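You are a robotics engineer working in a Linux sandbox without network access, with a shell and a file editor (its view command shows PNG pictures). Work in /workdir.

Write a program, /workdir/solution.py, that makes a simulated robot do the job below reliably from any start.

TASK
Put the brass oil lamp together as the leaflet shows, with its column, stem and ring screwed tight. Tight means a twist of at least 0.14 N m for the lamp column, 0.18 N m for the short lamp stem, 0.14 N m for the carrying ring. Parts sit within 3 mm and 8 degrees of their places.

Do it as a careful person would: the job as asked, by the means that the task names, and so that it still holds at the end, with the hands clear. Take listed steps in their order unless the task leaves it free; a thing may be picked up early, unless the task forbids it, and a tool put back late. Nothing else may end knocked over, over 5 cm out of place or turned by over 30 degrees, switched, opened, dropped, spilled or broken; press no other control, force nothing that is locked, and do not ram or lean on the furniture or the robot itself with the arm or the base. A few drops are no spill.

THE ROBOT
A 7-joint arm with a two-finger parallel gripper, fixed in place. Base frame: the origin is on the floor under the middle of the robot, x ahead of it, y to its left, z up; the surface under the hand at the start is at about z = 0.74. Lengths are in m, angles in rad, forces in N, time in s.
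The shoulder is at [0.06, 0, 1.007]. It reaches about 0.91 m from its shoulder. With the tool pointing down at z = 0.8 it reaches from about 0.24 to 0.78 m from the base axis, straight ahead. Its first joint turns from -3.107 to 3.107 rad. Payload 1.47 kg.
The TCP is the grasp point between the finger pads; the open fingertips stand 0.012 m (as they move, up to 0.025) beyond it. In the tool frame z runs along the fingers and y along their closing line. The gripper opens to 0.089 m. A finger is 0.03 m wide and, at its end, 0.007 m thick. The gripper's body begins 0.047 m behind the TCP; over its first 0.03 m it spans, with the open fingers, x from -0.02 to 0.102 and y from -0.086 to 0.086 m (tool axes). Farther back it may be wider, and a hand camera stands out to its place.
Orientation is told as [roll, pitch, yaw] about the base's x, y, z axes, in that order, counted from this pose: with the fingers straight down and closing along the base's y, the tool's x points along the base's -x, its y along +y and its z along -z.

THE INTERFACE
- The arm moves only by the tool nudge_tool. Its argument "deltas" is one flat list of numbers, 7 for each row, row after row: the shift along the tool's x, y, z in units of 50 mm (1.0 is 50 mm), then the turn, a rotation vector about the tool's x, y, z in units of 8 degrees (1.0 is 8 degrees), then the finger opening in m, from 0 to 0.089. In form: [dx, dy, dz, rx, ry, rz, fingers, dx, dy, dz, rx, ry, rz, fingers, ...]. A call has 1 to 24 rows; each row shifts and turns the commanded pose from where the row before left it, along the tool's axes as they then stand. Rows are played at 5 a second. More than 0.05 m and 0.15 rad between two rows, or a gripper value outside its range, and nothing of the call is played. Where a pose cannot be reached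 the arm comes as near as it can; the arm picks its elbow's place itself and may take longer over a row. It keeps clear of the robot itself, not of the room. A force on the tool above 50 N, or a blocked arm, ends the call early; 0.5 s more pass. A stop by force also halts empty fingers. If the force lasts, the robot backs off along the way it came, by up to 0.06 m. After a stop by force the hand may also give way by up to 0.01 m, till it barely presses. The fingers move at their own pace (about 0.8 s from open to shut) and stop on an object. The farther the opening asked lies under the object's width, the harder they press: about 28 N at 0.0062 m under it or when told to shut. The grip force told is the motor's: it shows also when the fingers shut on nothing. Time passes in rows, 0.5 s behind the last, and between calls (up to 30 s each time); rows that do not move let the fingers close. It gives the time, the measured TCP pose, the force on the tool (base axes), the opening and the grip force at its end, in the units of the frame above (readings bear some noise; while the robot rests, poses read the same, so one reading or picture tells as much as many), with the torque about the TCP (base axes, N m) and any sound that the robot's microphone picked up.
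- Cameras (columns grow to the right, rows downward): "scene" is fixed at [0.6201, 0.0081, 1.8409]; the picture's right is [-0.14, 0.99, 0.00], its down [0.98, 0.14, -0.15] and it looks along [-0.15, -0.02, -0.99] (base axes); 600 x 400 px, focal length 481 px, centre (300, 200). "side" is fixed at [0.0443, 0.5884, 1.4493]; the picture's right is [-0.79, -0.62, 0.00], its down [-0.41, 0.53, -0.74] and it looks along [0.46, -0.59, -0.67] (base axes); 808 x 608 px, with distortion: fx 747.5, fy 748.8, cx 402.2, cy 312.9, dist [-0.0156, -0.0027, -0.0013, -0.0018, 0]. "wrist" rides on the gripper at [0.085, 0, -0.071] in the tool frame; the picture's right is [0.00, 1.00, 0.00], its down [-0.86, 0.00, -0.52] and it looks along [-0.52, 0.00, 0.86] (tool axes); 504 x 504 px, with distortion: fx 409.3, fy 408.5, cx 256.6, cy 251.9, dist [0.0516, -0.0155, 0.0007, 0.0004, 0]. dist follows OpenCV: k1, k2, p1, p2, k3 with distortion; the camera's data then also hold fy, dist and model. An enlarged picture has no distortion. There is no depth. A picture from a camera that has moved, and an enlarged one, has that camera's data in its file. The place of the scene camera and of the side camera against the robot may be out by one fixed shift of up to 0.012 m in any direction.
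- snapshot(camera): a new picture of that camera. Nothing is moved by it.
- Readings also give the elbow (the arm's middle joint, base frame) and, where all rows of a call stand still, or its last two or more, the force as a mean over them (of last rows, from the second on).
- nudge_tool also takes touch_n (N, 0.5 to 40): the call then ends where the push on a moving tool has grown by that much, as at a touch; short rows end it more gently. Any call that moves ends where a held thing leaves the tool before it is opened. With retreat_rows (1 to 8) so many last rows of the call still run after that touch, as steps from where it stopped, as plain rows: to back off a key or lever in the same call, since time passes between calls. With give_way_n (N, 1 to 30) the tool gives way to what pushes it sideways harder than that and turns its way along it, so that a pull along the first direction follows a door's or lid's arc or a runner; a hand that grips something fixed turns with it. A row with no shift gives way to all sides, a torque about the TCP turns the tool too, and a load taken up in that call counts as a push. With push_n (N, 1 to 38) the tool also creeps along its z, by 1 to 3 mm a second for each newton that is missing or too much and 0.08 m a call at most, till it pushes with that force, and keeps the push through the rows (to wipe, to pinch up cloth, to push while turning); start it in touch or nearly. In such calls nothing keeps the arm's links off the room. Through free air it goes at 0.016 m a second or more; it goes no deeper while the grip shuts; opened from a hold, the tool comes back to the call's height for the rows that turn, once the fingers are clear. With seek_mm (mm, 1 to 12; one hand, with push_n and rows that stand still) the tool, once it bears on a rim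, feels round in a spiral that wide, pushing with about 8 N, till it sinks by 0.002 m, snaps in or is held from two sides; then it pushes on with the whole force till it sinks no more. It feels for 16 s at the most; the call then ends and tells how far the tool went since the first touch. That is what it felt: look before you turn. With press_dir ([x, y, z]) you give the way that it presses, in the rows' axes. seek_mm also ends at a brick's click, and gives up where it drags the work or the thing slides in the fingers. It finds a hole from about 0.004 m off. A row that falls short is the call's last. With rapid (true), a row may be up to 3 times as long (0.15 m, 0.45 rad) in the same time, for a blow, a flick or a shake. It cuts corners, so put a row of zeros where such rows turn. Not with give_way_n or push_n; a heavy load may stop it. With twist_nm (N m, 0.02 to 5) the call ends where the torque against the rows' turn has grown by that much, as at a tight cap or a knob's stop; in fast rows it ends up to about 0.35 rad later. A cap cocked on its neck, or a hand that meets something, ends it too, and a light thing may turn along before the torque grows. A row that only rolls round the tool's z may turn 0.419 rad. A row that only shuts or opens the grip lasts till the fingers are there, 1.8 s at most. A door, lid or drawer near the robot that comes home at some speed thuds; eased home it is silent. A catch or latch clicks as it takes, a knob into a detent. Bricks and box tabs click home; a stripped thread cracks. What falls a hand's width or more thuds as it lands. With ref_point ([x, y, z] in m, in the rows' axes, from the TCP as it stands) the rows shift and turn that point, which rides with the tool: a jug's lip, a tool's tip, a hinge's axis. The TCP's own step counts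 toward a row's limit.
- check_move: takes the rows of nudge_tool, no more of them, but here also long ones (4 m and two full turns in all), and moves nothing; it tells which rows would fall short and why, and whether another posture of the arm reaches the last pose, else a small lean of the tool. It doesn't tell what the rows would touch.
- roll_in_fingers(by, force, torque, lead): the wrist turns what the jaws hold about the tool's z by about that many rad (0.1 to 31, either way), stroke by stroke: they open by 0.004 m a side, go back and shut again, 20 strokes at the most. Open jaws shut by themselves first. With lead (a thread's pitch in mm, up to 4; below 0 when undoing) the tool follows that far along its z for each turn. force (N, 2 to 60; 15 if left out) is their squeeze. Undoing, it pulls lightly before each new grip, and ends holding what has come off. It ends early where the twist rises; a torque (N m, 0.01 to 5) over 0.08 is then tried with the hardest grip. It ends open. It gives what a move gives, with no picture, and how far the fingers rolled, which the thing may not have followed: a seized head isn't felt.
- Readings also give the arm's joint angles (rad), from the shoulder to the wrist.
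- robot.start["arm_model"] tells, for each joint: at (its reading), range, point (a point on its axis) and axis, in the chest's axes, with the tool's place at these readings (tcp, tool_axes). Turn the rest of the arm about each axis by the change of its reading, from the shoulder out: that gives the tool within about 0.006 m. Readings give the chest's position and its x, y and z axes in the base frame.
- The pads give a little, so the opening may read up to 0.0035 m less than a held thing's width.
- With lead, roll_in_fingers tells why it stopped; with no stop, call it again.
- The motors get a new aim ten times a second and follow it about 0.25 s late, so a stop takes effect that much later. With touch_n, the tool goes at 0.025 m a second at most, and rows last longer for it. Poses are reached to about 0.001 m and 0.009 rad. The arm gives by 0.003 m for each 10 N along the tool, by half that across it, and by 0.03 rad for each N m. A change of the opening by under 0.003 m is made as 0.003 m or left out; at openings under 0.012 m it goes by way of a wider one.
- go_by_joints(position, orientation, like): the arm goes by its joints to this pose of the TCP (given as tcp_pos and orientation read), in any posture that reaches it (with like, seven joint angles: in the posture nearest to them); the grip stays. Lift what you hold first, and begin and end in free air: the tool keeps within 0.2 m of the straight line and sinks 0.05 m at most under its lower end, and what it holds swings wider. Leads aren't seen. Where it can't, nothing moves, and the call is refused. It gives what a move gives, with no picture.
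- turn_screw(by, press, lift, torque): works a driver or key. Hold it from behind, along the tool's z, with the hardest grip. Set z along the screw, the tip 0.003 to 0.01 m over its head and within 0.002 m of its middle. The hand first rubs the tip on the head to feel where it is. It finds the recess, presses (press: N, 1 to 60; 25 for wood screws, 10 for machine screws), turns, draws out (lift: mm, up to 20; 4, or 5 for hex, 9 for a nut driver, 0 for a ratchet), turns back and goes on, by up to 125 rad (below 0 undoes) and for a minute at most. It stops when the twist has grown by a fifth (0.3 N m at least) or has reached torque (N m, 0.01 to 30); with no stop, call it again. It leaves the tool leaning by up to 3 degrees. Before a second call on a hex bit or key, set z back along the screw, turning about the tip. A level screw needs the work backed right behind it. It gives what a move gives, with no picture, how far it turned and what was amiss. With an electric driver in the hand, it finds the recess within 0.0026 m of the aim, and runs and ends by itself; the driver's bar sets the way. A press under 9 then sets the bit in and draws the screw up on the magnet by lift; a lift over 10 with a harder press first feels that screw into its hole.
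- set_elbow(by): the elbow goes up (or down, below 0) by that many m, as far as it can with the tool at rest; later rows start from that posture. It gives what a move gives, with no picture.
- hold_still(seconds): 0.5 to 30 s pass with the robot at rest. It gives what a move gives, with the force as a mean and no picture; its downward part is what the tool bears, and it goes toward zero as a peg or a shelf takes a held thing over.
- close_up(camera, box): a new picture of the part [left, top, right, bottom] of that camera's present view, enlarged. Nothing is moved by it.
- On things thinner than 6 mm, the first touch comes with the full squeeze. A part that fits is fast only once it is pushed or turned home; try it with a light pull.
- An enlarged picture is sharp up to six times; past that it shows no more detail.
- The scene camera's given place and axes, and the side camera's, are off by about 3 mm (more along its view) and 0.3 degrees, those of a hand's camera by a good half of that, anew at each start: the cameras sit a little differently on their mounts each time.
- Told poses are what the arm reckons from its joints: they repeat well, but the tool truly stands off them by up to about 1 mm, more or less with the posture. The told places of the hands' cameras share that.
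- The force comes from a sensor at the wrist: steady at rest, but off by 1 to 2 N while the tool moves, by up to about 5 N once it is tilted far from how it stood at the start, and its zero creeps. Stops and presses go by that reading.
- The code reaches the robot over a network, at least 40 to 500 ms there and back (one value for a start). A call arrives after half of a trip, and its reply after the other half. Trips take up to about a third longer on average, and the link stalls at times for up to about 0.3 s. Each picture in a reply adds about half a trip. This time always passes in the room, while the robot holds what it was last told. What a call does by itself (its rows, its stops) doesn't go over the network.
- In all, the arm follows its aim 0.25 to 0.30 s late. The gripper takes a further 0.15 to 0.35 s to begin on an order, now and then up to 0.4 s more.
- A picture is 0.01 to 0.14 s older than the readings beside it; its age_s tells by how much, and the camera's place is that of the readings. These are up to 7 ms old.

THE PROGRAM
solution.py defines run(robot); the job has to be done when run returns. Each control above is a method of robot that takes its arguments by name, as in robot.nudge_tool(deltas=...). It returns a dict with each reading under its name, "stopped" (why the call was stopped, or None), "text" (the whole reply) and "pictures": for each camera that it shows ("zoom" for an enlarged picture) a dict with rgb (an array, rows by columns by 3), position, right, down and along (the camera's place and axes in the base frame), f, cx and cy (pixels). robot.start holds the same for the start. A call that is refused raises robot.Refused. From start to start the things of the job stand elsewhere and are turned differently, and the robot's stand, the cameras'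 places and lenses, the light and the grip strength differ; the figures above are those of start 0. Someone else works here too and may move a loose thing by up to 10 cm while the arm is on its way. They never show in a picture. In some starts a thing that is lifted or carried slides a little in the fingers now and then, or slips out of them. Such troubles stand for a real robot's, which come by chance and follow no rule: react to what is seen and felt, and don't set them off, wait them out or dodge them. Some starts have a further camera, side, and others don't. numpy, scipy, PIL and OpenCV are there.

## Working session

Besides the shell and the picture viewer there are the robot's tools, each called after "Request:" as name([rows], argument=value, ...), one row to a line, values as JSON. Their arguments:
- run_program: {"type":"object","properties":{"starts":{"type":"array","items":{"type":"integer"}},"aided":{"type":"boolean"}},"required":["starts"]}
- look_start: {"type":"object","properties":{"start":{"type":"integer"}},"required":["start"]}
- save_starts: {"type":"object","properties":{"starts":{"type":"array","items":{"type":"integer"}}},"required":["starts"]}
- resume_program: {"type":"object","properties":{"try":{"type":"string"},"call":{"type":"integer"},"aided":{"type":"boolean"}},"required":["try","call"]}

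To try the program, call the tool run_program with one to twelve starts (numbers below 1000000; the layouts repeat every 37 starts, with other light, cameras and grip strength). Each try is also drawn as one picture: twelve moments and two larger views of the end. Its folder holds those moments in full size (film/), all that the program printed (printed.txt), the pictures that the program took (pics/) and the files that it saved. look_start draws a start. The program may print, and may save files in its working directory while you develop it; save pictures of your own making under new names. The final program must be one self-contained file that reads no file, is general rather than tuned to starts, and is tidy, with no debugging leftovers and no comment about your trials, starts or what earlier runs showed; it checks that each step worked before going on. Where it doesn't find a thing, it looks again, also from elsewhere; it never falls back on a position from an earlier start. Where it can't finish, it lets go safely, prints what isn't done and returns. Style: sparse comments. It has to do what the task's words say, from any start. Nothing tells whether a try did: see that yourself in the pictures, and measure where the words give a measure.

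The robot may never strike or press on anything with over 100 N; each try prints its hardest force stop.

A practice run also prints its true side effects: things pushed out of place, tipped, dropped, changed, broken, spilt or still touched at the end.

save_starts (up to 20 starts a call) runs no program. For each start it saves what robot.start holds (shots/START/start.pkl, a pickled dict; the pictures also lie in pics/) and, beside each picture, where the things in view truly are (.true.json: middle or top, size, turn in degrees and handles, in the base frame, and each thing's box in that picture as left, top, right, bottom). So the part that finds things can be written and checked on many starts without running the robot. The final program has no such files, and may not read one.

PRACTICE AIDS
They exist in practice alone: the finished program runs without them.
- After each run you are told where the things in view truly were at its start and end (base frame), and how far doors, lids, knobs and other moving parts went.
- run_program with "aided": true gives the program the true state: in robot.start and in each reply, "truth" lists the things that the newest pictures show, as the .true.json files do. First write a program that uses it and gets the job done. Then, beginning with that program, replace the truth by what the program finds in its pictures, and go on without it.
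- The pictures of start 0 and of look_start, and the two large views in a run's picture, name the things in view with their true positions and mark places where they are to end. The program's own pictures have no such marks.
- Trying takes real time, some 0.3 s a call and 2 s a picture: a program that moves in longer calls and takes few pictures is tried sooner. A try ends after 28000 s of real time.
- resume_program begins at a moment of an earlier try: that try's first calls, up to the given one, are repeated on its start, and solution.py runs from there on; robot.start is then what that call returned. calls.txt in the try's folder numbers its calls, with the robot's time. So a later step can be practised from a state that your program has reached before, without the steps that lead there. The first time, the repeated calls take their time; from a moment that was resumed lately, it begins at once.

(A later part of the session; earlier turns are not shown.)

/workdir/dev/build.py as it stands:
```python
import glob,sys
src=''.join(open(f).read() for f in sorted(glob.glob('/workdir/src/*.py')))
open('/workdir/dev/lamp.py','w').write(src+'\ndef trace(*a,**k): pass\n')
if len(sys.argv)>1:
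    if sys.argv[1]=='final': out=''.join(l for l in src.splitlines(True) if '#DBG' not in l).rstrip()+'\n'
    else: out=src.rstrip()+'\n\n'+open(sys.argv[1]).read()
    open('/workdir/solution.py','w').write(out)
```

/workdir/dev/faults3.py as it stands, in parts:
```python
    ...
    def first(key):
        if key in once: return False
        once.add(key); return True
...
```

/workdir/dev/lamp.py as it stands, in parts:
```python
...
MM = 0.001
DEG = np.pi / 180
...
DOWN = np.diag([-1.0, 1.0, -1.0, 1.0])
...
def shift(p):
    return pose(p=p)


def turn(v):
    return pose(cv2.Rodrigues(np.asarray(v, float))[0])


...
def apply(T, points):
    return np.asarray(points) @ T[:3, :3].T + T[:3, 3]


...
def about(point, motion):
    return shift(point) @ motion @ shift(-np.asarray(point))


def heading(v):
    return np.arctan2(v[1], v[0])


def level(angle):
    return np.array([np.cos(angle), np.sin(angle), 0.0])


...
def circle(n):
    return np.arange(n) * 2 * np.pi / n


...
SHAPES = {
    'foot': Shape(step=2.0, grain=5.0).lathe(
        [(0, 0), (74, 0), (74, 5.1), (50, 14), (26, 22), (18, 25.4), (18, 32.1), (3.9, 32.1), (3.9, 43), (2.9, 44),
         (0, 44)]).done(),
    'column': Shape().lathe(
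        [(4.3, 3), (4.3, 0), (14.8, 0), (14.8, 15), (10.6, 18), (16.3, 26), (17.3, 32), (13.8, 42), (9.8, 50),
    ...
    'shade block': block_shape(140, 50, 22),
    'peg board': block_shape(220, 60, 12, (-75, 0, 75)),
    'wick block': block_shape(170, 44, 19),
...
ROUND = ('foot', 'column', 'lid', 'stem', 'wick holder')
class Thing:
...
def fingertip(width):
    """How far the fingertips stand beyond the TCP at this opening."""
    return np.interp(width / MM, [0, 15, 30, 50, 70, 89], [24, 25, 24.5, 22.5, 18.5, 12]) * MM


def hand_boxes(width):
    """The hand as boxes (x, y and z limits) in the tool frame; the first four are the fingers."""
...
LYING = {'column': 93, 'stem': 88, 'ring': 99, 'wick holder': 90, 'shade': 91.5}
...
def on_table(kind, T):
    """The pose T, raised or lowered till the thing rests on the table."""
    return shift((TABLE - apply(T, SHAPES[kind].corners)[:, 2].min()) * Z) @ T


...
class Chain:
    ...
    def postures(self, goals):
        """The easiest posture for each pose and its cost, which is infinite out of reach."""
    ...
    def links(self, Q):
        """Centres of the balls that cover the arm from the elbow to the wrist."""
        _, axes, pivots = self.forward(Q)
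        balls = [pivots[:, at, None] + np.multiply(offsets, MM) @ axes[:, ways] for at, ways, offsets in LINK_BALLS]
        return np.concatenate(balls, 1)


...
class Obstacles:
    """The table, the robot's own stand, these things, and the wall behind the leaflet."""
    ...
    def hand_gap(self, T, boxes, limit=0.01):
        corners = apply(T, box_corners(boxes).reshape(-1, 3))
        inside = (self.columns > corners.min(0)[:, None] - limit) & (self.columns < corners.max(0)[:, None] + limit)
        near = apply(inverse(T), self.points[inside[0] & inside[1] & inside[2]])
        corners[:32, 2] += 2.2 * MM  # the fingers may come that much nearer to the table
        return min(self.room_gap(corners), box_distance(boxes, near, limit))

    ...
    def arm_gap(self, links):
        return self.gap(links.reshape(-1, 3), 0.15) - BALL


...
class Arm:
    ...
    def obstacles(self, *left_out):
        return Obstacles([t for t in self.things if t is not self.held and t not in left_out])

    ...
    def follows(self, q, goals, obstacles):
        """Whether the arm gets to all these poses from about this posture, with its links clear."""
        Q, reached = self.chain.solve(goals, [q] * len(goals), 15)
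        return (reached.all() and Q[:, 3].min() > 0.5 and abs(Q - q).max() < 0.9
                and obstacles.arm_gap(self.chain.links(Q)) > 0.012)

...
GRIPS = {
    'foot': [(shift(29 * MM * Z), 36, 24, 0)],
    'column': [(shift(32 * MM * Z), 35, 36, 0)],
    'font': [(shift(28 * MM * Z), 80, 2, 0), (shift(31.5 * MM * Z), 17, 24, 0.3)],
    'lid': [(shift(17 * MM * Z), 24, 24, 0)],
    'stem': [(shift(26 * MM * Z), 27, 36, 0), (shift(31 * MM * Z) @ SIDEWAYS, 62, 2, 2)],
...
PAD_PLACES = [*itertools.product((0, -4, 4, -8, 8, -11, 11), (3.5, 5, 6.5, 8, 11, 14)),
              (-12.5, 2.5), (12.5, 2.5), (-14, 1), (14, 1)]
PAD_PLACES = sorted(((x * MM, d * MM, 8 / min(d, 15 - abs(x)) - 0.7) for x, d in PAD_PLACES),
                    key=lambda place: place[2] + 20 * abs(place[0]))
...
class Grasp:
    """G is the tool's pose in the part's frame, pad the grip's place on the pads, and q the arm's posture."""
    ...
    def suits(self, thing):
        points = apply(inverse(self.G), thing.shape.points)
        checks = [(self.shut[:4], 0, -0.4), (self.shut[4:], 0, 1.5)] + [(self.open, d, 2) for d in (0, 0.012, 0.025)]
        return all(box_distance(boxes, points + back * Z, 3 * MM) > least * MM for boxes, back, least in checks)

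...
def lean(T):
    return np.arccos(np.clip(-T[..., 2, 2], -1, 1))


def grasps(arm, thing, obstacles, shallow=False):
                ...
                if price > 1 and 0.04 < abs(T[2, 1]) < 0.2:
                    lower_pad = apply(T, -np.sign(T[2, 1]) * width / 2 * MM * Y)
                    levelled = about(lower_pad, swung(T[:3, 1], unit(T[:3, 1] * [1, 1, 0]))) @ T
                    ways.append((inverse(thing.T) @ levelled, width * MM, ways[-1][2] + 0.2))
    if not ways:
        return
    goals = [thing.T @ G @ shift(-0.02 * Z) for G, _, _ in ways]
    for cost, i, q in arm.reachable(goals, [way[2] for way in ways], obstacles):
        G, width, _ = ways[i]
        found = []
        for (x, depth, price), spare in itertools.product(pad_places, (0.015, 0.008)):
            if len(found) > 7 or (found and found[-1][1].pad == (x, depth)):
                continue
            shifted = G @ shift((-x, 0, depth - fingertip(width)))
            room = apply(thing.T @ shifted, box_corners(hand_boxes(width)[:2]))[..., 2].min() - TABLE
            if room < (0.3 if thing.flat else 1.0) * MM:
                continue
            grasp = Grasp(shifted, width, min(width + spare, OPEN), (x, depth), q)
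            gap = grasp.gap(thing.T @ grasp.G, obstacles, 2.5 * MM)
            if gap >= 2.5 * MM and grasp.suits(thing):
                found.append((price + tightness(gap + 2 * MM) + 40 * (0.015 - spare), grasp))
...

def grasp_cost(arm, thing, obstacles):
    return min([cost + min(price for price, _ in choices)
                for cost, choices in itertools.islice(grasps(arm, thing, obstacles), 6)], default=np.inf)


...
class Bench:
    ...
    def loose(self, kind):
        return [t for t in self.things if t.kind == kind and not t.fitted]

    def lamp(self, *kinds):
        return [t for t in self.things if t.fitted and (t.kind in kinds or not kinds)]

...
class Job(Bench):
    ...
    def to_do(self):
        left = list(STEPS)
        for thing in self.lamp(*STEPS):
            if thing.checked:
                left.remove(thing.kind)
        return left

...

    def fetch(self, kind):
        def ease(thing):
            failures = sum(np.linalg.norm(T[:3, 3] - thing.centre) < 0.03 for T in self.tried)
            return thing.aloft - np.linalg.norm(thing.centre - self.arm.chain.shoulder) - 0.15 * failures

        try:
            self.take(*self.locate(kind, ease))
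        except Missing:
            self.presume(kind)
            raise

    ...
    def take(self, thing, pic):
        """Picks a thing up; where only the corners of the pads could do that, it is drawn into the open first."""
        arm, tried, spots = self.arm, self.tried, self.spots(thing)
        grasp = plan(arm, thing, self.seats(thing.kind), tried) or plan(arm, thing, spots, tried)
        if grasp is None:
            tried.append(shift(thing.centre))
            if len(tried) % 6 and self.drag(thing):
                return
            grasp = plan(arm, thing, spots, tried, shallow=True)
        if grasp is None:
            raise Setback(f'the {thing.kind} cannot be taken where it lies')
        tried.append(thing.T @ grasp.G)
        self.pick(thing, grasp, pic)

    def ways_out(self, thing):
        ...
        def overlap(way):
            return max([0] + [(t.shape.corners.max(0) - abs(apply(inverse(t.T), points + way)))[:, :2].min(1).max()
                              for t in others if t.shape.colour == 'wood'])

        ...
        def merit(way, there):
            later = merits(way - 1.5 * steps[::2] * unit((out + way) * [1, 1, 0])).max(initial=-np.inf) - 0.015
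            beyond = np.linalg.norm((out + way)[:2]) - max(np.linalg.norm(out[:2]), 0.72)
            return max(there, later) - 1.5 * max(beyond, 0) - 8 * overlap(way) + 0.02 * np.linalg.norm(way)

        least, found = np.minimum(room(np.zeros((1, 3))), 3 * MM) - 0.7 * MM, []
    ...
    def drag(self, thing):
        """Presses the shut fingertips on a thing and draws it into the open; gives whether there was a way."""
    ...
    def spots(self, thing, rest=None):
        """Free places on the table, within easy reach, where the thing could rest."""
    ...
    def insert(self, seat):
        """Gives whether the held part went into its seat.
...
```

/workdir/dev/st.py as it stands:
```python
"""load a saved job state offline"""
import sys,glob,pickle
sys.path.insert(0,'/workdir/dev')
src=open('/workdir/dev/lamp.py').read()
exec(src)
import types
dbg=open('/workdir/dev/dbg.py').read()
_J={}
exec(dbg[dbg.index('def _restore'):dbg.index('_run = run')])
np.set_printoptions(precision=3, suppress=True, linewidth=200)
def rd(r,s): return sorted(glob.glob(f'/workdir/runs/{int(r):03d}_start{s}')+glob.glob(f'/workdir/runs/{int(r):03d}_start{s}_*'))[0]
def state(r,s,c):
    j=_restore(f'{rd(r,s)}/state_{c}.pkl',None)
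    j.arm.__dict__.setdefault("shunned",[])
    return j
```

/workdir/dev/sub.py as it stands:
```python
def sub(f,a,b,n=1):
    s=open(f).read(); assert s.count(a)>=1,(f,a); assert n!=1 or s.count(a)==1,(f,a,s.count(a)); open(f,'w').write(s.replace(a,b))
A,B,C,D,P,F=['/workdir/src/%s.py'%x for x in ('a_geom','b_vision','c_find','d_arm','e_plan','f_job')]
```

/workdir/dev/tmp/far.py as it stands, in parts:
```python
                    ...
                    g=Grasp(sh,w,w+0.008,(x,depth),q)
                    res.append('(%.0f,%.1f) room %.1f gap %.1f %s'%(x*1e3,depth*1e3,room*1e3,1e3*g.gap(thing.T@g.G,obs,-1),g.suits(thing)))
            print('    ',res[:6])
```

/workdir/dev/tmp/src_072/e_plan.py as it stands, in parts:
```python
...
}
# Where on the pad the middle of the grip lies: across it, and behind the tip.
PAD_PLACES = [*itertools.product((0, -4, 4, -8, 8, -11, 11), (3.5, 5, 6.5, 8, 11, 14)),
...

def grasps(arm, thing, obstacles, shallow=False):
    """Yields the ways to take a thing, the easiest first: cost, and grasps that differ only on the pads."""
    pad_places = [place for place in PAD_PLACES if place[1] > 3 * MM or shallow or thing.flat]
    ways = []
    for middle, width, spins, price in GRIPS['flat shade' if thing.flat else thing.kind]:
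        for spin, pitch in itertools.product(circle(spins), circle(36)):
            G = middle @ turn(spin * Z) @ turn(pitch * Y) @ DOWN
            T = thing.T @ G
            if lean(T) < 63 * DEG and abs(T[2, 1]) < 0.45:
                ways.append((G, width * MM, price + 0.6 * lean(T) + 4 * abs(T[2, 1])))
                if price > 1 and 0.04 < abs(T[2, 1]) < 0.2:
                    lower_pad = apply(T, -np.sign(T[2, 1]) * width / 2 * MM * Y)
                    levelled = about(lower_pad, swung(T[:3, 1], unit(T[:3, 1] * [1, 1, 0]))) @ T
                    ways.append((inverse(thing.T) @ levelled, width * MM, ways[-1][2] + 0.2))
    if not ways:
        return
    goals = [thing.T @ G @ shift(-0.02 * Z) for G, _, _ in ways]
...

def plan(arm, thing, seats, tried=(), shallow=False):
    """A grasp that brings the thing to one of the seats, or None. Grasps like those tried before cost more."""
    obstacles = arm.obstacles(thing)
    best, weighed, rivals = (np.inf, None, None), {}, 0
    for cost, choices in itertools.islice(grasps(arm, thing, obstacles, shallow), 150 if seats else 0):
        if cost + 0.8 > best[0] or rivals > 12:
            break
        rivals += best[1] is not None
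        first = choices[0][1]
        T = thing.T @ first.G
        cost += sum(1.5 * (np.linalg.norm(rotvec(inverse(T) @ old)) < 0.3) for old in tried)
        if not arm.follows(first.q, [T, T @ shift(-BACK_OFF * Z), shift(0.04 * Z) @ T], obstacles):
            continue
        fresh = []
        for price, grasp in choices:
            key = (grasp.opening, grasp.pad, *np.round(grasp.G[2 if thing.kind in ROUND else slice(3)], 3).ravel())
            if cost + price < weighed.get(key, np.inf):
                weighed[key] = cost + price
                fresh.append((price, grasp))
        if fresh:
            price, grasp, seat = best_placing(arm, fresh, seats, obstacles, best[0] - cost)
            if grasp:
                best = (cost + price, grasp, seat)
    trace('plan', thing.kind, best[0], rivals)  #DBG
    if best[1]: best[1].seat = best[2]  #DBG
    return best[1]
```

```bash
cd /workdir && cat > dev/tmp/e2.py <<'EOF'
import sys,time; sys.path.insert(0,'/workdir/dev')
from st import *
j=state(75,30,56)
arm=j.arm
def explore(thing, grips, maxlean=75):
  ob=arm.obstacles(thing)
  for middle,width,spins,price in grips:
    ways=[]
    for spin,pitch in itertools.product(circle(spins),circle(72)):
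        G=middle@turn(spin*Z)@turn(pitch*Y)@DOWN; T=thing.T@G
        if lean(T)<maxlean*DEG and abs(T[2,1])<0.6: ways.append(G)
    goals=np.array([thing.T@G@shift(-0.02*Z) for G in ways])
    q,c=arm.chain.postures(goals)
    ok=np.flatnonzero(np.isfinite(c))
    res=[]
    for i in ok:
        ag=ob.arm_gap(arm.chain.links(q[i]))
        if ag<0.015: continue
        G=ways[i]; best=None
        for (x,d,p),spare in itertools.product(PAD_PLACES,(0.015,0.008)):
            if d<3*MM: continue
            S=G@shift((-x,0,d-fingertip(width*MM)))
            g=Grasp(S,width*MM,width*MM+spare,(x,d),q[i])
            gap=g.gap(thing.T@S,ob,0)
            if gap>0 and (best is None or gap>best[0]) and g.suits(thing): best=(gap,x,d,spare)
        if best:
            T=thing.T@G
            res.append((round(best[0]*1000,1),round(lean(T)/DEG),round(heading(T[:3,2])/DEG),round(T[2,1],2),best[1]*1000,best[2]*1000,best[3]*1000,round(c[i],1),round(q[i][3],2),round(ag*1000)))
    print(thing.kind,middle[:3,3],width,len(ways),len(ok),len(res))
    for r in sorted(res,reverse=True)[:14]: print('   ',[float(v) for v in r])
stem=j.loose('stem')[0]
explore(stem,[(shift(26*MM*Z),27,36,0),(shift(7.5*MM*Z),24.7,36,0),(shift(48*MM*Z),21.8,36,0)])
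col=j.loose('column')[0]
print('column',grasp_cost(arm,col,arm.obstacles(col)), 'ring', grasp_cost(arm,j.loose('ring')[0],arm.obstacles(j.loose('ring')[0])))
EOF
time python3 dev/tmp/e2.py
```

```text
stem [0.    0.    0.026] 27 416 43 5
    [4.1, 52.0, -24.0, -0.17, -11.0, 3.5, 8.0, 2.1, 0.62, 70.0]
    [1.0, 50.0, -14.0, -0.34, -11.0, 3.5, 15.0, 1.8, 0.75, 55.0]
    [1.0, 45.0, -11.0, -0.34, -11.0, 3.5, 15.0, 1.8, 0.68, 60.0]
    [0.9, 54.0, -17.0, -0.34, -11.0, 3.5, 15.0, 1.9, 0.68, 49.0]
    [0.5, 59.0, -20.0, -0.34, -11.0, 3.5, 15.0, 1.8, 0.69, 49.0]
stem [0.    0.    0.007] 24.7 416 6 3
    [2.4, 57.0, -11.0, -0.5, -11.0, 6.500000000000001, 8.0, 2.7, 0.62, 25.0]
    [2.1, 61.0, -14.0, -0.5, -11.0, 5.0, 8.0, 2.9, 0.63, 26.0]
    [1.7, 65.0, -18.0, -0.5, -11.0, 6.500000000000001, 8.0, 3.0, 0.62, 30.0]
stem [0.    0.    0.048] 21.8 416 72 0
column 1.361141928348152 ring 6.919308231657329
real	0m6.262s
user	0m6.818s
sys	0m0.116s
```

```bash
cd /workdir && cat > dev/tmp/e3.py <<'EOF'
import sys,time; sys.path.insert(0,'/workdir/dev')
from st import *
j=state(75,30,56); arm=j.arm
ob=Obstacles([])
def exists(thing, grips, fine, maxlean, maxtilt=0.45):
  for middle,width,spins,price in grips:
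    ways=[]
    for spin,pitch in itertools.product(circle(spins*(fine if spins>2 else 1)),circle(36*fine)):
        G=middle@turn(spin*Z)@turn(pitch*Y)@DOWN; T=thing.T@G
        if lean(T)<maxlean*DEG and abs(T[2,1])<maxtilt: ways.append(G)
    if not ways: continue
    goals=np.array([thing.T@G@shift(-0.02*Z) for G in ways])
    q,c=arm.chain.postures(goals)
    for i in np.flatnonzero(np.isfinite(c))[np.argsort(c[np.isfinite(c)])]:
        if ob.arm_gap(arm.chain.links(q[i]))<0.02: continue
        for (x,d,p) in PAD_PLACES:
            if d<3*MM: continue
            S=ways[i]@shift((-x,0,d-fingertip(width*MM)))
            g=Grasp(S,width*MM,width*MM+0.008,(x,d),q[i])
            if g.gap(thing.T@S,ob,2.5*MM)>=2.5*MM and g.suits(thing) and arm.follows(q[i],[thing.T@S],ob): return True
  return False
extra={'column':[(shift(7.5*MM*Z),29.6,36,2),(shift(75*MM*Z),7.6,36,3),(shift(100*MM*Z),7.6,36,3)],'stem':[(shift(7.5*MM*Z),24.7,36,1),(shift(56*MM*Z),7.4,36,3)],'ring':[]}
for kind in sys.argv[1:]:
  print(kind,'rows: r from shoulder; cols: heading of axis 0..180 step 15;  . now, f fine, t more tilt, x extra grips, # none')
  for r in (0.74,0.78,0.80,0.82,0.84,0.86,0.88):
    row=''
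    for h in range(0,181,15):
        T=on_table(kind,shift([0.06+r,0,0.75])@turn((h+90)*DEG*Z)@turn(LYING[kind]*DEG*X)@shift(-SHAPES[kind].centre))
        t=Thing(kind,T)
        row+='.' if exists(t,GRIPS[kind],1,63) else 'f' if exists(t,GRIPS[kind],2,75) else 't' if exists(t,GRIPS[kind],2,75,0.72) else 'x' if exists(t,extra[kind],2,75,0.72) else '#'
    print(r,row,flush=True)
EOF
(python3 dev/tmp/e3.py stem ring > dev/tmp/o1.txt &  python3 dev/tmp/e3.py column > dev/tmp/o2.txt; wait); cat dev/tmp/o1.txt dev/tmp/o2.txt
```

```text
stem rows: r from shoulder; cols: heading of axis 0..180 step 15;  . now, f fine, t more tilt, x extra grips, # none
0.74 .............
0.78 .............
0.8 .............
0.82 .............
0.84 .............
0.86 .............
0.88 ...##...##...
ring rows: r from shoulder; cols: heading of axis 0..180 step 15;  . now, f fine, t more tilt, x extra grips, # none
0.74 .............
0.78 .............
0.8 .....fff.....
0.82 .....f##.....
0.84 ....f###f....
0.86 ....#####f...
0.88 ...#######f..
column rows: r from shoulder; cols: heading of axis 0..180 step 15;  . now, f fine, t more tilt, x extra grips, # none
0.74 .............
0.78 .............
0.8 .............
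0.82 ......ff.....
0.84 .....ttxf....
0.86 ....fxxxxxfxx
0.88 ....x##xxxxxx
```

```bash
cd /workdir/dev && sed -n '/^class Thing/,/^def /p' ../src/a_geom.py && grep -n "shallow\|trace" ../src/e_plan.py && python3 - <<'EOF'
from sub import *
sub(P, '''# Where on the pad''', '''SPARE_GRIPS = {
    'column': [(shift(7.5 * MM * Z), 29.6, 36, 1), (shift(72 * MM * Z), 7.6, 36, 4)],
    'stem': [(shift(7.5 * MM * Z), 24.7, 36, 1)],
}
# Where on the pad''')
sub(P, '''def grasps(arm, thing, obstacles, shallow=False):
    """Yields the ways to take a thing, the easiest first: cost, and grasps that differ only on the pads."""
    pad_places = [place for place in PAD_PLACES if place[1] > 3 * MM or shallow or thing.flat]
    ways = []
    for middle, width, spins, price in GRIPS['flat shade' if thing.flat else thing.kind]:
        for spin, pitch in itertools.product(circle(spins), circle(36)):
''', '''def grasps(arm, thing, obstacles, thorough=False):
    """Yields the ways to take a thing, the easiest first: cost, and grasps that differ only on the pads.

    A thorough search goes in finer steps, leans the hand farther, and uses spare grips and the corners of the pads.
    """
    pad_places = [place for place in PAD_PLACES if place[1] > 3 * MM or thorough or thing.flat]
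    grips = GRIPS['flat shade' if thing.flat else thing.kind] + thorough * SPARE_GRIPS.get(thing.kind, [])
    fine, most_lean, most_tilt = (3, 75 * DEG, 0.7) if thorough else (1, 63 * DEG, 0.45)
    ways = []
    for middle, width, spins, price in grips:
        for spin, pitch in itertools.product(circle(spins * fine if spins > 2 else spins), circle(36 * fine)):
''')
sub(P, "if lean(T) < 63 * DEG and abs(T[2, 1]) < 0.45:", "if lean(T) < most_lean and abs(T[2, 1]) < most_tilt:")
sub(P, "tried=(), shallow=False):", "tried=(), thorough=False):")
sub(P, "grasps(arm, thing, obstacles, shallow), 150", "grasps(arm, thing, obstacles, thorough), 150")
sub(P, "rivals > 12:", "rivals > (60 if thorough else 12):")
sub(F, '''        def ease(thing):
            failures = sum(np.linalg.norm(T[:3, 3] - thing.centre) < 0.03 for T in self.tried)
            return thing.aloft - np.linalg.norm(thing.centre - self.arm.chain.shoulder) - 0.15 * failures
''', '''        def ease(thing):
            return thing.aloft - np.linalg.norm(thing.centre - self.arm.chain.shoulder) - 0.15 * self.failures(thing)
''')
sub(F, '''    def fetch(self, kind):
''', '''    def failures(self, thing):
        return sum(np.linalg.norm(T[:3, 3] - thing.centre) < 0.03 for T in self.tried)

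    def fetch(self, kind):
''')
sub(F, '''"""Picks a thing up; where only the corners of the pads could do that, it is drawn into the open first."""''',
 '''"""Picks a thing up, or draws it into the open first; for one that could roll away that is the last resort."""''')
sub(F, '''            if len(tried) % 6 and self.drag(thing):
                return
            grasp = plan(arm, thing, spots, tried, shallow=True)''', '''            if self.failures(thing) > 5 * thing.rolls and len(tried) % 6 and self.drag(thing):
                return
            grasp = plan(arm, thing, spots, tried, thorough=True)''')
sub(F, '''            return max(there, later) - 1.5 * max(beyond, 0) - 8 * overlap(way) + 0.02 * np.linalg.norm(way)
''', '''            across = thing.rolls * np.linalg.norm(np.cross(way, thing.T[:3, 2]))
            return max(there, later) - 1.5 * max(beyond, 0) - 8 * overlap(way) - across + 0.02 * np.linalg.norm(way)
''')
EOF
```

```text
class Thing:
    def __init__(self, kind, T):
        self.kind, self.shape, self.T = kind, SHAPES[kind], T
        self.fitted = self.tight = self.checked = False

    @property
    def centre(self):
        return apply(self.T, self.shape.centre)

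    @property
    def points(self):
        return apply(self.T, self.shape.points)

    @property
    def upright(self):
        return self.T[2, 2] > 0.95

    @property
    def flat(self):
        return self.kind == 'shade' and abs(self.T[2, 1]) > 0.99 and self.centre[2] < TABLE + 4 * MM

    @property
    def aloft(self):
        return self.centre[2] > TABLE + 0.08


# ---------------------------------------------------------------- the hand's shape

def fingertip(width):
55:def grasps(arm, thing, obstacles, shallow=False):
57:    pad_places = [place for place in PAD_PLACES if place[1] > 3 * MM or shallow or thing.flat]
134:def plan(arm, thing, seats, tried=(), shallow=False):
138:    for cost, choices in itertools.islice(grasps(arm, thing, obstacles, shallow), 150 if seats else 0):
157:    trace('plan', thing.kind, best[0], rivals)  #DBG
```

```bash
cd /workdir/dev && python3 - <<'EOF'
from sub import *
sub(A, '''    @property
    def flat(self):''', '''    @property
    def rolls(self):
        return self.kind in ROUND and not self.upright

    @property
    def flat(self):''')
EOF
cd /workdir && python3 dev/build.py dev/dbg.py && cat > dev/tmp/e4.py <<'EOF'
import sys,time; sys.path.insert(0,'/workdir/dev')
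from st import *
fine=sys.argv[1]
import inspect
s=src[src.index('def grasps('):src.index('def grasp_cost')].replace('(3, 75 * DEG','(%s, 75 * DEG'%fine); exec(s)
j=state(75,30,56); arm=j.arm
stem=j.loose('stem')[0]; T0=stem.T; board=j.loose('peg board')[0]; B0=board.T
rng=np.random.default_rng(0)
for k in range(8):
    d=rng.normal(0,1,3)*[1.2*MM,1.2*MM,0]*(k>0)
    stem.T=shift(d)@about(apply(T0,stem.shape.centre),turn((k>0)*rng.normal()*0.02*Z))@T0@turn(rng.uniform(0,6)*Z)
    board.T=shift(d+rng.normal(0,1,3)*[0.5*MM,0.5*MM,0]*(k>0))@B0
    t=time.time(); g=plan(arm,stem,j.spots(stem),[],True)
    if g is None: print(k,'none',time.time()-t); continue
    T=stem.T@g.G
    print(k,'%.1fs'%(time.time()-t),'w',g.width,'open',round(g.opening,3),'pad',np.array(g.pad)*1000,'lean %.0f head %.0f tilt %.2f'%(lean(T)/DEG,heading(T[:3,2])/DEG,T[2,1]),'gap %.1f'%(1000*g.gap(T,arm.obstacles(stem),0)),g.q,flush=True)
EOF
(python3 dev/tmp/e4.py 2 > dev/tmp/o1.txt &  python3 dev/tmp/e4.py 3 > dev/tmp/o2.txt; wait); cat dev/tmp/o1.txt dev/tmp/o2.txt
```

```text
0 5.5s w 0.027 open 0.042 pad [-11.   5.] lean 54 head -24 tilt -0.18 gap 3.2 [ 0.268  1.462 -0.477  0.65  -0.469  0.355  1.425]
1 5.5s w 0.027 open 0.042 pad [-11.   5.] lean 54 head -25 tilt -0.15 gap 3.9 [ 0.266  1.466 -0.468  0.633 -0.479  0.385  1.4  ]
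2 5.6s w 0.027 open 0.042 pad [-11.   5.] lean 54 head -25 tilt -0.12 gap 4.6 [ 0.263  1.471 -0.463  0.621 -0.475  0.393  1.356]
3 4.7s w 0.027 open 0.042 pad [-11.   5.] lean 54 head -25 tilt -0.19 gap 2.5 [ 0.26   1.483 -0.47   0.604 -0.47   0.387  1.439]
4 5.2s w 0.027 open 0.042 pad [-11.   5.] lean 54 head -24 tilt -0.17 gap 3.7 [ 0.268  1.462 -0.474  0.647 -0.469  0.361  1.408]
5 5.8s w 0.027 open 0.042 pad [-11.   5.] lean 54 head -24 tilt -0.15 gap 3.8 [ 0.275  1.453 -0.475  0.664 -0.475  0.359  1.397]
6 4.2s w 0.027 open 0.042 pad [-12.5   2.5] lean 52 head -21 tilt -0.26 gap 3.0 [ 0.236  1.462 -0.414  0.631 -0.39   0.344  1.378]
7 5.0s w 0.027 open 0.042 pad [-11.   5.] lean 54 head -24 tilt -0.19 gap 3.1 [ 0.265  1.473 -0.474  0.625 -0.471  0.374  1.44 ]
0 5.5s w 0.027 open 0.042 pad [-11.   5.] lean 54 head -24 tilt -0.18 gap 3.2 [ 0.268  1.462 -0.477  0.65  -0.469  0.355  1.425]
1 5.5s w 0.027 open 0.042 pad [-11.   5.] lean 54 head -25 tilt -0.15 gap 3.9 [ 0.266  1.466 -0.468  0.633 -0.479  0.385  1.4  ]
2 5.6s w 0.027 open 0.042 pad [-11.   5.] lean 54 head -25 tilt -0.12 gap 4.6 [ 0.263  1.471 -0.463  0.621 -0.475  0.393  1.356]
3 4.7s w 0.027 open 0.042 pad [-11.   5.] lean 54 head -25 tilt -0.19 gap 2.5 [ 0.26   1.483 -0.47   0.604 -0.47   0.387  1.439]
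4 5.2s w 0.027 open 0.042 pad [-11.   5.] lean 54 head -24 tilt -0.17 gap 3.7 [ 0.268  1.462 -0.474  0.647 -0.469  0.361  1.408]
5 5.8s w 0.027 open 0.042 pad [-11.   5.] lean 54 head -24 tilt -0.15 gap 3.8 [ 0.275  1.453 -0.475  0.664 -0.475  0.359  1.397]
6 4.1s w 0.027 open 0.042 pad [-12.5   2.5] lean 52 head -21 tilt -0.26 gap 3.0 [ 0.236  1.462 -0.414  0.631 -0.39   0.344  1.378]
7 4.9s w 0.027 open 0.042 pad [-11.   5.] lean 54 head -24 tilt -0.19 gap 3.1 [ 0.265  1.473 -0.474  0.625 -0.471  0.374  1.44 ]
```

```bash
cd /workdir && ls runs/073_start123/state_*.pkl | sed 's/.*state_//; s/.pkl//' | sort -n | tr '\n' ' '; cat > dev/tmp/e5.py <<'EOF'
import sys,time; sys.path.insert(0,'/workdir/dev')
from st import *
c=int(sys.argv[1])
j=state(73,123,c); arm=j.arm
print([t.kind for t in j.lamp()])
foot=j.lamp('foot')[0].T[:3,3]
for kind,r,z,h in eval(sys.argv[2]):
    t=j.loose(kind)[0]; T0=t.T
    t.T=shift(foot+r*level(0.3)+z*Z)@turn(h*DEG*Z)@turn(LYING[kind]*DEG*X)@shift(-SHAPES[kind].centre)
    for th in (False,True):
        t0=time.time(); g=plan(arm,t,j.spots(t),[],th); T=g and t.T@g.G
        print(kind,r,h,th,'%.1fs'%(time.time()-t0),g and ('w',g.width,np.array(g.pad)*1000,'lean %.0f tilt %.2f'%(lean(T)/DEG,T[2,1])),flush=True)
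    t.T=T0
EOF

```

```text
0 34 42 54 69 102 105 116 131 134 145 159 162 173 188 227 230 241 255 305 308 320 333 336 350 365 368 381 394 398 409 429 433 444 459 462 473 490 493 
```

```bash
cd /workdir && (timeout 550 python3 dev/tmp/e5.py 162 "[('stem',0.088,0.0135,110),('stem',0.088,0.0135,20),('stem',0.045,0.03,20),('ring',0.06,0.02,20)]" > dev/tmp/o1.txt & timeout 550 python3 dev/tmp/e5.py 308 "[('wick holder',0.082,0.0075,20),('wick holder',0.03,0.028,20),('wick holder',0.082,0.0075,110),('shade',0.07,0.016,20)]" > dev/tmp/o2.txt; wait); cat dev/tmp/o1.txt dev/tmp/o2.txt
```

```text
['foot', 'font', 'lid', 'column']
stem 0.088 110 False 1.6s None
stem 0.088 110 True 29.0s None
stem 0.088 20 False 1.7s ('w', 0.027, array([-11.,   5.]), 'lean 53 tilt 0.17')
stem 0.088 20 True 23.3s ('w', 0.027, array([-11.,   5.]), 'lean 53 tilt 0.17')
stem 0.045 20 False 8.4s None
stem 0.045 20 True 209.5s ('w', 0.0247, array([-8.,  5.]), 'lean 56 tilt 0.12')
ring 0.06 20 False 14.0s ('w', 0.0218, array([-11.,   5.]), 'lean 61 tilt 0.00')
ring 0.06 20 True 159.2s ('w', 0.0218, array([-8.,  5.]), 'lean 54 tilt 0.09')
['foot', 'font', 'lid', 'column', 'stem', 'ring']
wick holder 0.082 20 False 0.3s None
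wick holder 0.082 20 True 4.9s None
wick holder 0.03 20 False 3.8s None
wick holder 0.03 20 True 72.2s None
wick holder 0.082 110 False 0.2s None
wick holder 0.082 110 True 3.9s None
shade 0.07 20 False 0.4s None
shade 0.07 20 True 1.2s None
```

```bash
cd /workdir/dev && python3 - <<'EOF'
from sub import *
sub(P, '''def grasps(arm, thing, obstacles, thorough=False):
''', '''def blocked(T, width, obstacles):
    """Whether the hand meets something at a grip with its middle at T, wherever that lies on the pads."""
    core = hand_boxes(width) + np.outer([14 * MM, 0, 6.5 * MM], [1, -1])
    core = core[core[:, 0, 0] < core[:, 0, 1]]
    return obstacles.hand_gap(T @ shift((7.5 * MM - fingertip(width)) * Z), core) < 2.5 * MM


def grasps(arm, thing, obstacles, thorough=False):
''')
sub(P, '''        G, width, _ = ways[i]
        found = []
''', '''        G, width, _ = ways[i]
        if blocked(thing.T @ G, width, obstacles):
            continue
        found = []
''')
EOF
cd /workdir && python3 dev/build.py dev/dbg.py; (timeout 550 python3 dev/tmp/e5.py 162 "[('stem',0.088,0.0135,110),('stem',0.088,0.0135,20),('stem',0.045,0.03,20),('ring',0.06,0.02,20)]" > dev/tmp/o1.txt & timeout 550 python3 dev/tmp/e5.py 308 "[('wick holder',0.082,0.0075,20),('wick holder',0.03,0.028,20),('wick holder',0.082,0.0075,110),('shade',0.07,0.016,20)]" > dev/tmp/o2.txt; wait); cat dev/tmp/o1.txt dev/tmp/o2.txt
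```

```text
['foot', 'font', 'lid', 'column']
stem 0.088 110 False 0.4s None
stem 0.088 110 True 10.4s None
stem 0.088 20 False 0.5s ('w', 0.027, array([-11.,   5.]), 'lean 53 tilt 0.17')
stem 0.088 20 True 7.3s ('w', 0.027, array([-11.,   5.]), 'lean 53 tilt 0.17')
stem 0.045 20 False 0.5s None
stem 0.045 20 True 15.1s ('w', 0.0247, array([-8.,  5.]), 'lean 56 tilt 0.12')
ring 0.06 20 False 1.1s ('w', 0.0218, array([-11.,   5.]), 'lean 61 tilt 0.00')
ring 0.06 20 True 13.3s ('w', 0.0218, array([-8.,  5.]), 'lean 54 tilt 0.09')
['foot', 'font', 'lid', 'column', 'stem', 'ring']
wick holder 0.082 20 False 0.3s None
wick holder 0.082 20 True 3.6s None
wick holder 0.03 20 False 0.2s None
wick holder 0.03 20 True 3.5s None
wick holder 0.082 110 False 0.2s None
wick holder 0.082 110 True 3.6s None
shade 0.07 20 False 0.1s None
shade 0.07 20 True 0.2s None
```

```bash
cd /workdir && echo /workdir/runs/075_start30/state_53.pkl > dev/resume.txt && : > dev/hook.py && python3 -m py_compile solution.py && grep -c blocked solution.py
```

```text
5
```

Request:
resume_program(try="075_start30", call=53)

```text
start 30: the program ran to its end; ended at 885 s after 540 calls; force stops 0; side effects: none; picture: runs/076_start30/film.png
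truly, at the start (base frame, m): lamp foot middle [0.63, 0.282, 0.762], turned 54.0 degrees; four-beaked oil font middle [0.49, 0.075, 0.758], turned -121.0 degrees; wick holder middle [0.54, 0.371, 0.758], turned -130.0 degrees; wick holder middle [0.49, 0.307, 0.758], turned 25.0 degrees; wick holder middle [0.439, 0.268, 0.758], turned -148.0 degrees; wick holder middle [0.516, 0.526, 0.758], turned 107.0 degrees; font lid middle [0.266, 0.388, 0.75], turned 125.0 degrees; lamp shade middle [0.637, -0.016, 0.793], turned -25.0 degrees; lamp shade middle [0.718, -0.054, 0.793], turned -25.0 degrees; lamp column middle [0.881, 0.159, 0.76], turned -16.0 degrees; short lamp stem middle [0.927, 0.052, 0.765], turned -106.0 degrees; carrying ring middle [0.766, 0.127, 0.752], turned -147.0 degrees; wick block middle [0.396, 0.509, 0.749], turned -45.0 degrees
truly, at the end (base frame, m): lamp foot middle [0.609, 0.243, 0.762], turned 54.0 degrees; four-beaked oil font middle [0.608, 0.243, 0.85], turned -113.0 degrees; wick holder middle [0.638, 0.171, 0.875], turned -142.0 degrees; wick holder middle [0.579, 0.315, 0.875], turned 11.0 degrees; wick holder middle [0.536, 0.213, 0.875], turned -162.0 degrees; wick holder middle [0.681, 0.273, 0.875], turned 135.0 degrees; font lid middle [0.609, 0.243, 0.876], turned 165.0 degrees; lamp shade middle [0.583, 0.182, 0.9], turned -23.0 degrees; lamp shade middle [0.634, 0.305, 0.9], turned 157.0 degrees; lamp column middle [0.609, 0.243, 0.835], turned -45.0 degrees; short lamp stem middle [0.609, 0.243, 0.917], turned 97.0 degrees; carrying ring middle [0.609, 0.243, 0.969], turned -169.0 degrees; shade block middle [0.678, -0.035, 0.751], turned -25.0 degrees
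The column is tight at 0.24 N m.
Setback: the lid has shifted in the fingers.
The stem is tight at 0.34 N m.
The ring is tight at 0.39 N m.
None
```

```bash
cd /workdir && grep -av "twist\| -- " runs/076_start30/trace.txt | cut -c1-200 | sed 's/  */ /g' | head -60
```

```text
 80.5 c56 locate stem 0.9972 [0.926 0.051 0.764] 86.76 #6
 80.5 c56 NOTE vet stem [0.926 0.051 0.764] inf inf 
 80.5 c56 plan stem inf 0 
 80.5 c56 plan stem inf 0 
 80.5 c56 plan stem 7.754 21 
 87.5 c59 pick stem 0.9877 [ 0.097 -0.28 0.943] lean 53.79 [-0.011 0.005] 0.027 [ 0.428 1.201 -0.564 1.08 -0.531 0.236 1.518] #7
 93.8 c62 shut 0.0269 22.8 [-0.9 0.3 2. ] [ 0.128 -1.551 0.211] 
 95.7 c64 hold stem 0.9028 0.9028 [-0.467 -0.107 0.122] [-1.177 0.095 0.764] 0.0269 #8
 98.3 c65 NOTE refused [ 0.274 1.117 -0.468 0.719 -0.419 0.372 1.328] [ 0.496 0.054 0.019 2.346 1.607 0.849 -2.324] 2 
 110.5 c70 stopped: stopped in row 9: the force on the tool changed by as much as was asked; the commanded pos [ 0.3 -0.2 0.5] [-0.08 0.01 0.04] 
 110.5 c70 put down stem [0.404 0.356 0.754] 
 120.3 c78 locate ring 0.8907 [0.766 0.126 0.752] 88.64 #9
 120.3 c78 NOTE vet ring [0.766 0.126 0.752] inf inf 
 120.3 c78 plan ring inf 0 
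 120.3 c78 plan ring inf 0 
 125.7 c79 NOTE ways [[-0.066, -0.014, -0.043, 0.0], [-0.067, -0.008, -0.044, 0.0], [-0.067, -0.02, -0.041, 0.0], [-0.068, -0.003, -0.045, 0.0]] 
 127.5 c80 NOTE drag ring [0.775 0.127 0.758] [-0.014 -0.043 0. ] 20.11 
 131.3 c81 stopped: stopped in row 16: the force on the tool changed by as much as was asked; the commanded po [0.3 0.5 0.4] [-0.06 -0.03 -0.02] 
 133.3 c82 dragged [1.6 1.6 3.2] [0.762 0.085 0.776] 
 140.6 c87 locate column 0.8846 [0.881 0.158 0.76 ] 105.2 #10
 140.6 c87 plan column inf 0 
 140.6 c87 plan column 3.912 13 
 146.0 c90 pick column 0.9612 [-0.079 0.706 -0.797] lean 34.6 [-0.004 0.008] 0.035 [-0.012 0.929 0.213 1.316 0.236 0.367 -0.66 ] #11
 151.7 c93 shut 0.0336 23.5 [-0.1 0.3 0. ] [ 0.451 -0.127 1.318] 
 153.5 c95 hold column 0.9475 0.9475 [-0.626 -0.076 -0.05 ] [ 0. -0.07 -0.003] 0.0336 #12
 164.6 c100 stopped: stopped in row 7: the force on the tool changed by as much as was asked; the commanded pos [-0.2 0.3 -3.3] [-0.01 -0.03 0.02] 
 164.6 c100 put down column [0.194 0.537 0.756] 
 171.4 c106 locate column 0.9721 [0.195 0.538 0.756] 92.61 #13
 171.4 c106 plan column 1.933 13 
 176.3 c110 pick column 0.833 [-0.206 -0.985 -0.372] lean 22.68 [0.004 0.011] 0.035 [ 1.555 0.463 -0.143 1.925 -0.489 0.763 -1.356] #14
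 181.8 c113 shut 0.0336 22.5 [0.2 0.2 0. ] [-0.046 0.14 -0.17 ] 
 183.6 c115 hold column 0.9533 0.9533 [-0.735 0.057 0.096] [-0.057 1.213 -0.146] 0.0336 #15
 190.2 c121 hold column 0.9389 0.9389 [ 0.072 0.026 -0.128] [-0.003 0.144 -0.008] 0.0336 #16
 193.0 c124 hold column 0.9011 0.9011 [ 0.034 -0.01 -0.032] [ 0.009 -0.011 0.026] 0.0336 #17
 193.0 c124 target 0.8504 [-0.234 1.322 -0.475] [ 0. -0. -0.] [-0.003 1.101 0.065 1.065 0.932 1.707 -2.283] #18
 198.5 c127 stopped: stopped in row 10: the force on the tool changed by as much as was asked; the commanded po [ 0.1 -0.2 -3.6] [-0.12 -0.04 -0.01] 
 198.5 c127 sink True 0.8606 [ 0.1 -0.2 -3.6] [-0.12 -0.04 -0.01] [-0.116 -0.975] 
 252.6 c153 stopped: stopped in row 9: the torque grew by the amount asked; the commanded pose is now the measu [-0.8 -0.1 0.5] [-0.05 0.05 -0.2 ] 
 262.0 c160 NOTE tight column True 0.189 -0.01 [0.22 0.24] 
 268.6 c167 track 0.8864 [-0.928 0.674 -0. ] 
 268.6 c167 sits column 0.9422 [ 0.31 -0.3 -0.357] [-0.035 0.031 -0. ] #19
 272.1 c170 locate font 0.9149 [0.489 0.074 0.757] 0.03194 #20
 272.1 c170 plan font 2.367 13 
 277.7 c173 pick font 0.9488 [ 0.166 -0.25 0.068] lean 30.1 [0. 0.014] 0.08 [ 0.449 0.471 -0.094 1.881 -0.291 1.227 2.63 ] #21
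 283.8 c176 shut 0.0796 23.2 [ 0.1 0.9 -0.2] [0.229 0.512 0.031] 
 285.6 c178 hold font 0.9421 0.9421 [-0.405 -0.026 -0.053] [0.049 0.257 0.049] 0.0796 #22
 289.3 c182 hold font 0.9396 0.9396 [-0.002 0.012 0.01 ] [0.014 0.015 0.01 ] 0.0796 #23
 291.2 c185 hold font 0.9458 0.9458 [ 0.008 -0.005 0.002] [-0.01 0.006 0.017] 0.0796 #24
 291.2 c185 target 0.9589 [-0.673 0.534 -0.029] [0. 0. 0.] [ 0.59 0.916 -0.066 0.775 -0.302 1.831 2.353] #25
 297.4 c188 sink False 53.1 [ 0.3 0.3 -3.8] [-0.05 0.07 -0.02] [0.264 0.204] 
 302.6 c189 sink False -0.9983 [0.1 1.2 0.1] [-0.09 0.05 0.02] [0.164 0.004] 
 310.4 c196 track 0.8058 [-0.816 0.978 -0. ] 
 310.4 c196 font turned 0.8292 -0.01179 0 
 310.4 c196 sits font 0.8701 [-0.271 0.079 -1.036] [0.048 0.09 0.025] #26
 313.5 c199 locate lid 0.9855 [0.266 0.387 0.749] 0.05196 #27
 313.5 c199 plan lid 0.895 7 
 317.6 c202 pick lid 0.963 [-0.07 -0.023 -0.036] lean 10.05 [-0.004 0.008] 0.024 [ 1.199 0.225 -0.063 2.192 -0.131 0.862 2.539] #28
 323.1 c205 shut 0.0223 23 [-0.4 0.3 2.9] [-0.206 0.736 0.822] 
 324.9 c207 hold lid 0.9735 0.9735 [-0.27 0.035 0.082] [-0.037 -0.015 -0.007] 0.0223 #29
 328.3 c211 hold lid 0.5177 0.997 [-0.548 0.008 7.162] [-0.067 2.009 -0.013] 0.0221 #30
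```

```bash
cd /workdir && grep -a "locate column\|locate stem" runs/073_start123/trace.txt runs/073_start116/trace.txt | cut -c1-120; ls runs/073_start116/state_*.pkl | sed 's/.*state_//; s/.pkl//' | sort -n | head -22 | tr '\n' ' '
cat > dev/hook.py <<'EOF'
job._n0 = len(job.to_do())
def _todo(self, _old=Job.to_do):
    left = _old(self)
    if len(left) < self._n0:
        self.inspected = True
        return []
    return left
Job.to_do = _todo
def _take(self, thing, pic, _old=Job.take):
    if getattr(self, '_forced', False): return _old(self, thing, pic)
    self._forced = True
    keep, spare = GRIPS[thing.kind], SPARE_GRIPS[thing.kind]
    GRIPS[thing.kind], SPARE_GRIPS[thing.kind] = [], spare[-1:]
    try: _old(self, thing, pic)
    finally: GRIPS[thing.kind], SPARE_GRIPS[thing.kind] = keep, spare
Job.take = _take
EOF
echo /workdir/runs/073_start123/state_42.pkl /workdir/runs/073_start123/state_162.pkl > dev/resume.txt
```

```text
runs/073_start123/trace.txt:  86.4 c46 locate column 0.9026 [ 0.569 -0.251  0.756] 92.68 #7
runs/073_start123/trace.txt: 286.1 c165 locate stem 0.9996 [ 0.474 -0.252  0.753] 88.26 #29
runs/073_start116/trace.txt: 104.5 c77 locate column 0.9677 [0.626 0.163 0.757] 93.52 #10
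runs/073_start116/trace.txt: 295.4 c205 locate stem 0.9896 [ 0.812 -0.02   0.754] 88.38 #31
runs/073_start116/trace.txt: 332.0 c232 locate stem 0.9896 [0.804 0.062 0.754] 88.03 #35
0 46 52 64 70 74 86 99 139 143 155 169 174 185 199 202 214 215 241 255 287 290 
```

Request:
resume_program(try="073_start123", call=42)

```text
start 123: the program ran to its end; ended at 204 s after 66 calls; force stops 0; side effects: none; picture: runs/077_start123/film.png
truly, at the start (base frame, m): lamp foot middle [0.559, -0.026, 0.762], turned 93.0 degrees; four-beaked oil font middle [0.35, 0.085, 0.758], turned 158.0 degrees; wick holder middle [0.405, -0.16, 0.758], turned 63.0 degrees; wick holder middle [0.681, 0.272, 0.758], turned 35.0 degrees; wick holder middle [0.441, -0.073, 0.758], turned -175.0 degrees; wick holder middle [0.479, 0.162, 0.758], turned -165.0 degrees; font lid middle [0.406, 0.341, 0.75], turned 103.0 degrees; lamp shade middle [0.29, -0.319, 0.793], turned -85.0 degrees; lamp shade middle [0.298, -0.408, 0.793], turned -85.0 degrees; lamp column middle [0.569, -0.25, 0.756], turned -168.0 degrees; short lamp stem middle [0.475, -0.251, 0.754], turned -29.0 degrees; carrying ring middle [0.541, -0.52, 0.748], turned 168.0 degrees; wick block middle [0.54, 0.18, 0.749], turned -90.0 degrees; leaflet middle [0.773, -0.012, 0.873], turned -90.0 degrees
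truly, at the end (base frame, m): lamp foot middle [0.56, -0.027, 0.762], turned 93.0 degrees; four-beaked oil font middle [0.35, 0.085, 0.758], turned 158.0 degrees; wick holder middle [0.405, -0.16, 0.758], turned 63.0 degrees; wick holder middle [0.681, 0.272, 0.758], turned 35.0 degrees; wick holder middle [0.441, -0.073, 0.758], turned -175.0 degrees; wick holder middle [0.479, 0.162, 0.758], turned -165.0 degrees; font lid middle [0.406, 0.341, 0.75], turned 103.0 degrees; lamp shade middle [0.29, -0.319, 0.793], turned -85.0 degrees; lamp shade middle [0.298, -0.408, 0.793], turned -85.0 degrees; lamp column middle [0.56, -0.027, 0.835], turned 132.0 degrees; short lamp stem middle [0.475, -0.251, 0.754], turned -29.0 degrees; carrying ring middle [0.578, -0.444, 0.748], turned 178.0 degrees; leaflet middle [0.773, -0.012, 0.873], turned -90.0 degrees; wick block middle [0.54, 0.18, 0.749], turned -90.0 degrees
The column is tight at 0.23 N m.
None
```

Request:
resume_program(try="073_start123", call=162)

```text
start 123: the program ran to its end; ended at 439 s after 86 calls; force stops 0; side effects: none; picture: runs/078_start123/film.png
truly, at the start (base frame, m): lamp foot middle [0.559, -0.026, 0.762], turned 93.0 degrees; four-beaked oil font middle [0.35, 0.085, 0.758], turned 158.0 degrees; wick holder middle [0.405, -0.16, 0.758], turned 63.0 degrees; wick holder middle [0.681, 0.272, 0.758], turned 35.0 degrees; wick holder middle [0.441, -0.073, 0.758], turned -175.0 degrees; wick holder middle [0.479, 0.162, 0.758], turned -165.0 degrees; font lid middle [0.406, 0.341, 0.75], turned 103.0 degrees; lamp shade middle [0.29, -0.319, 0.793], turned -85.0 degrees; lamp shade middle [0.298, -0.408, 0.793], turned -85.0 degrees; lamp column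 middle [0.569, -0.25, 0.756], turned -168.0 degrees; short lamp stem middle [0.475, -0.251, 0.754], turned -29.0 degrees; carrying ring middle [0.541, -0.52, 0.748], turned 168.0 degrees; wick block middle [0.54, 0.18, 0.749], turned -90.0 degrees; leaflet middle [0.773, -0.012, 0.873], turned -90.0 degrees
truly, at the end (base frame, m): lamp foot middle [0.559, -0.027, 0.762], turned 93.0 degrees; four-beaked oil font middle [0.559, -0.027, 0.85], turned 67.0 degrees; wick holder middle [0.405, -0.16, 0.758], turned 63.0 degrees; wick holder middle [0.681, 0.272, 0.758], turned 35.0 degrees; wick holder middle [0.441, -0.073, 0.758], turned -175.0 degrees; wick holder middle [0.479, 0.162, 0.758], turned -165.0 degrees; font lid middle [0.56, -0.027, 0.876], turned 51.0 degrees; lamp shade middle [0.29, -0.319, 0.793], turned -85.0 degrees; lamp shade middle [0.298, -0.408, 0.793], turned -85.0 degrees; lamp column middle [0.559, -0.027, 0.835], turned 111.0 degrees; short lamp stem middle [0.559, -0.027, 0.917], turned 57.0 degrees; carrying ring middle [0.578, -0.444, 0.748], turned 178.0 degrees; leaflet middle [0.773, -0.012, 0.873], turned -90.0 degrees; wick block middle [0.54, 0.18, 0.749], turned -90.0 degrees
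The stem is tight at 0.33 N m.
None
```

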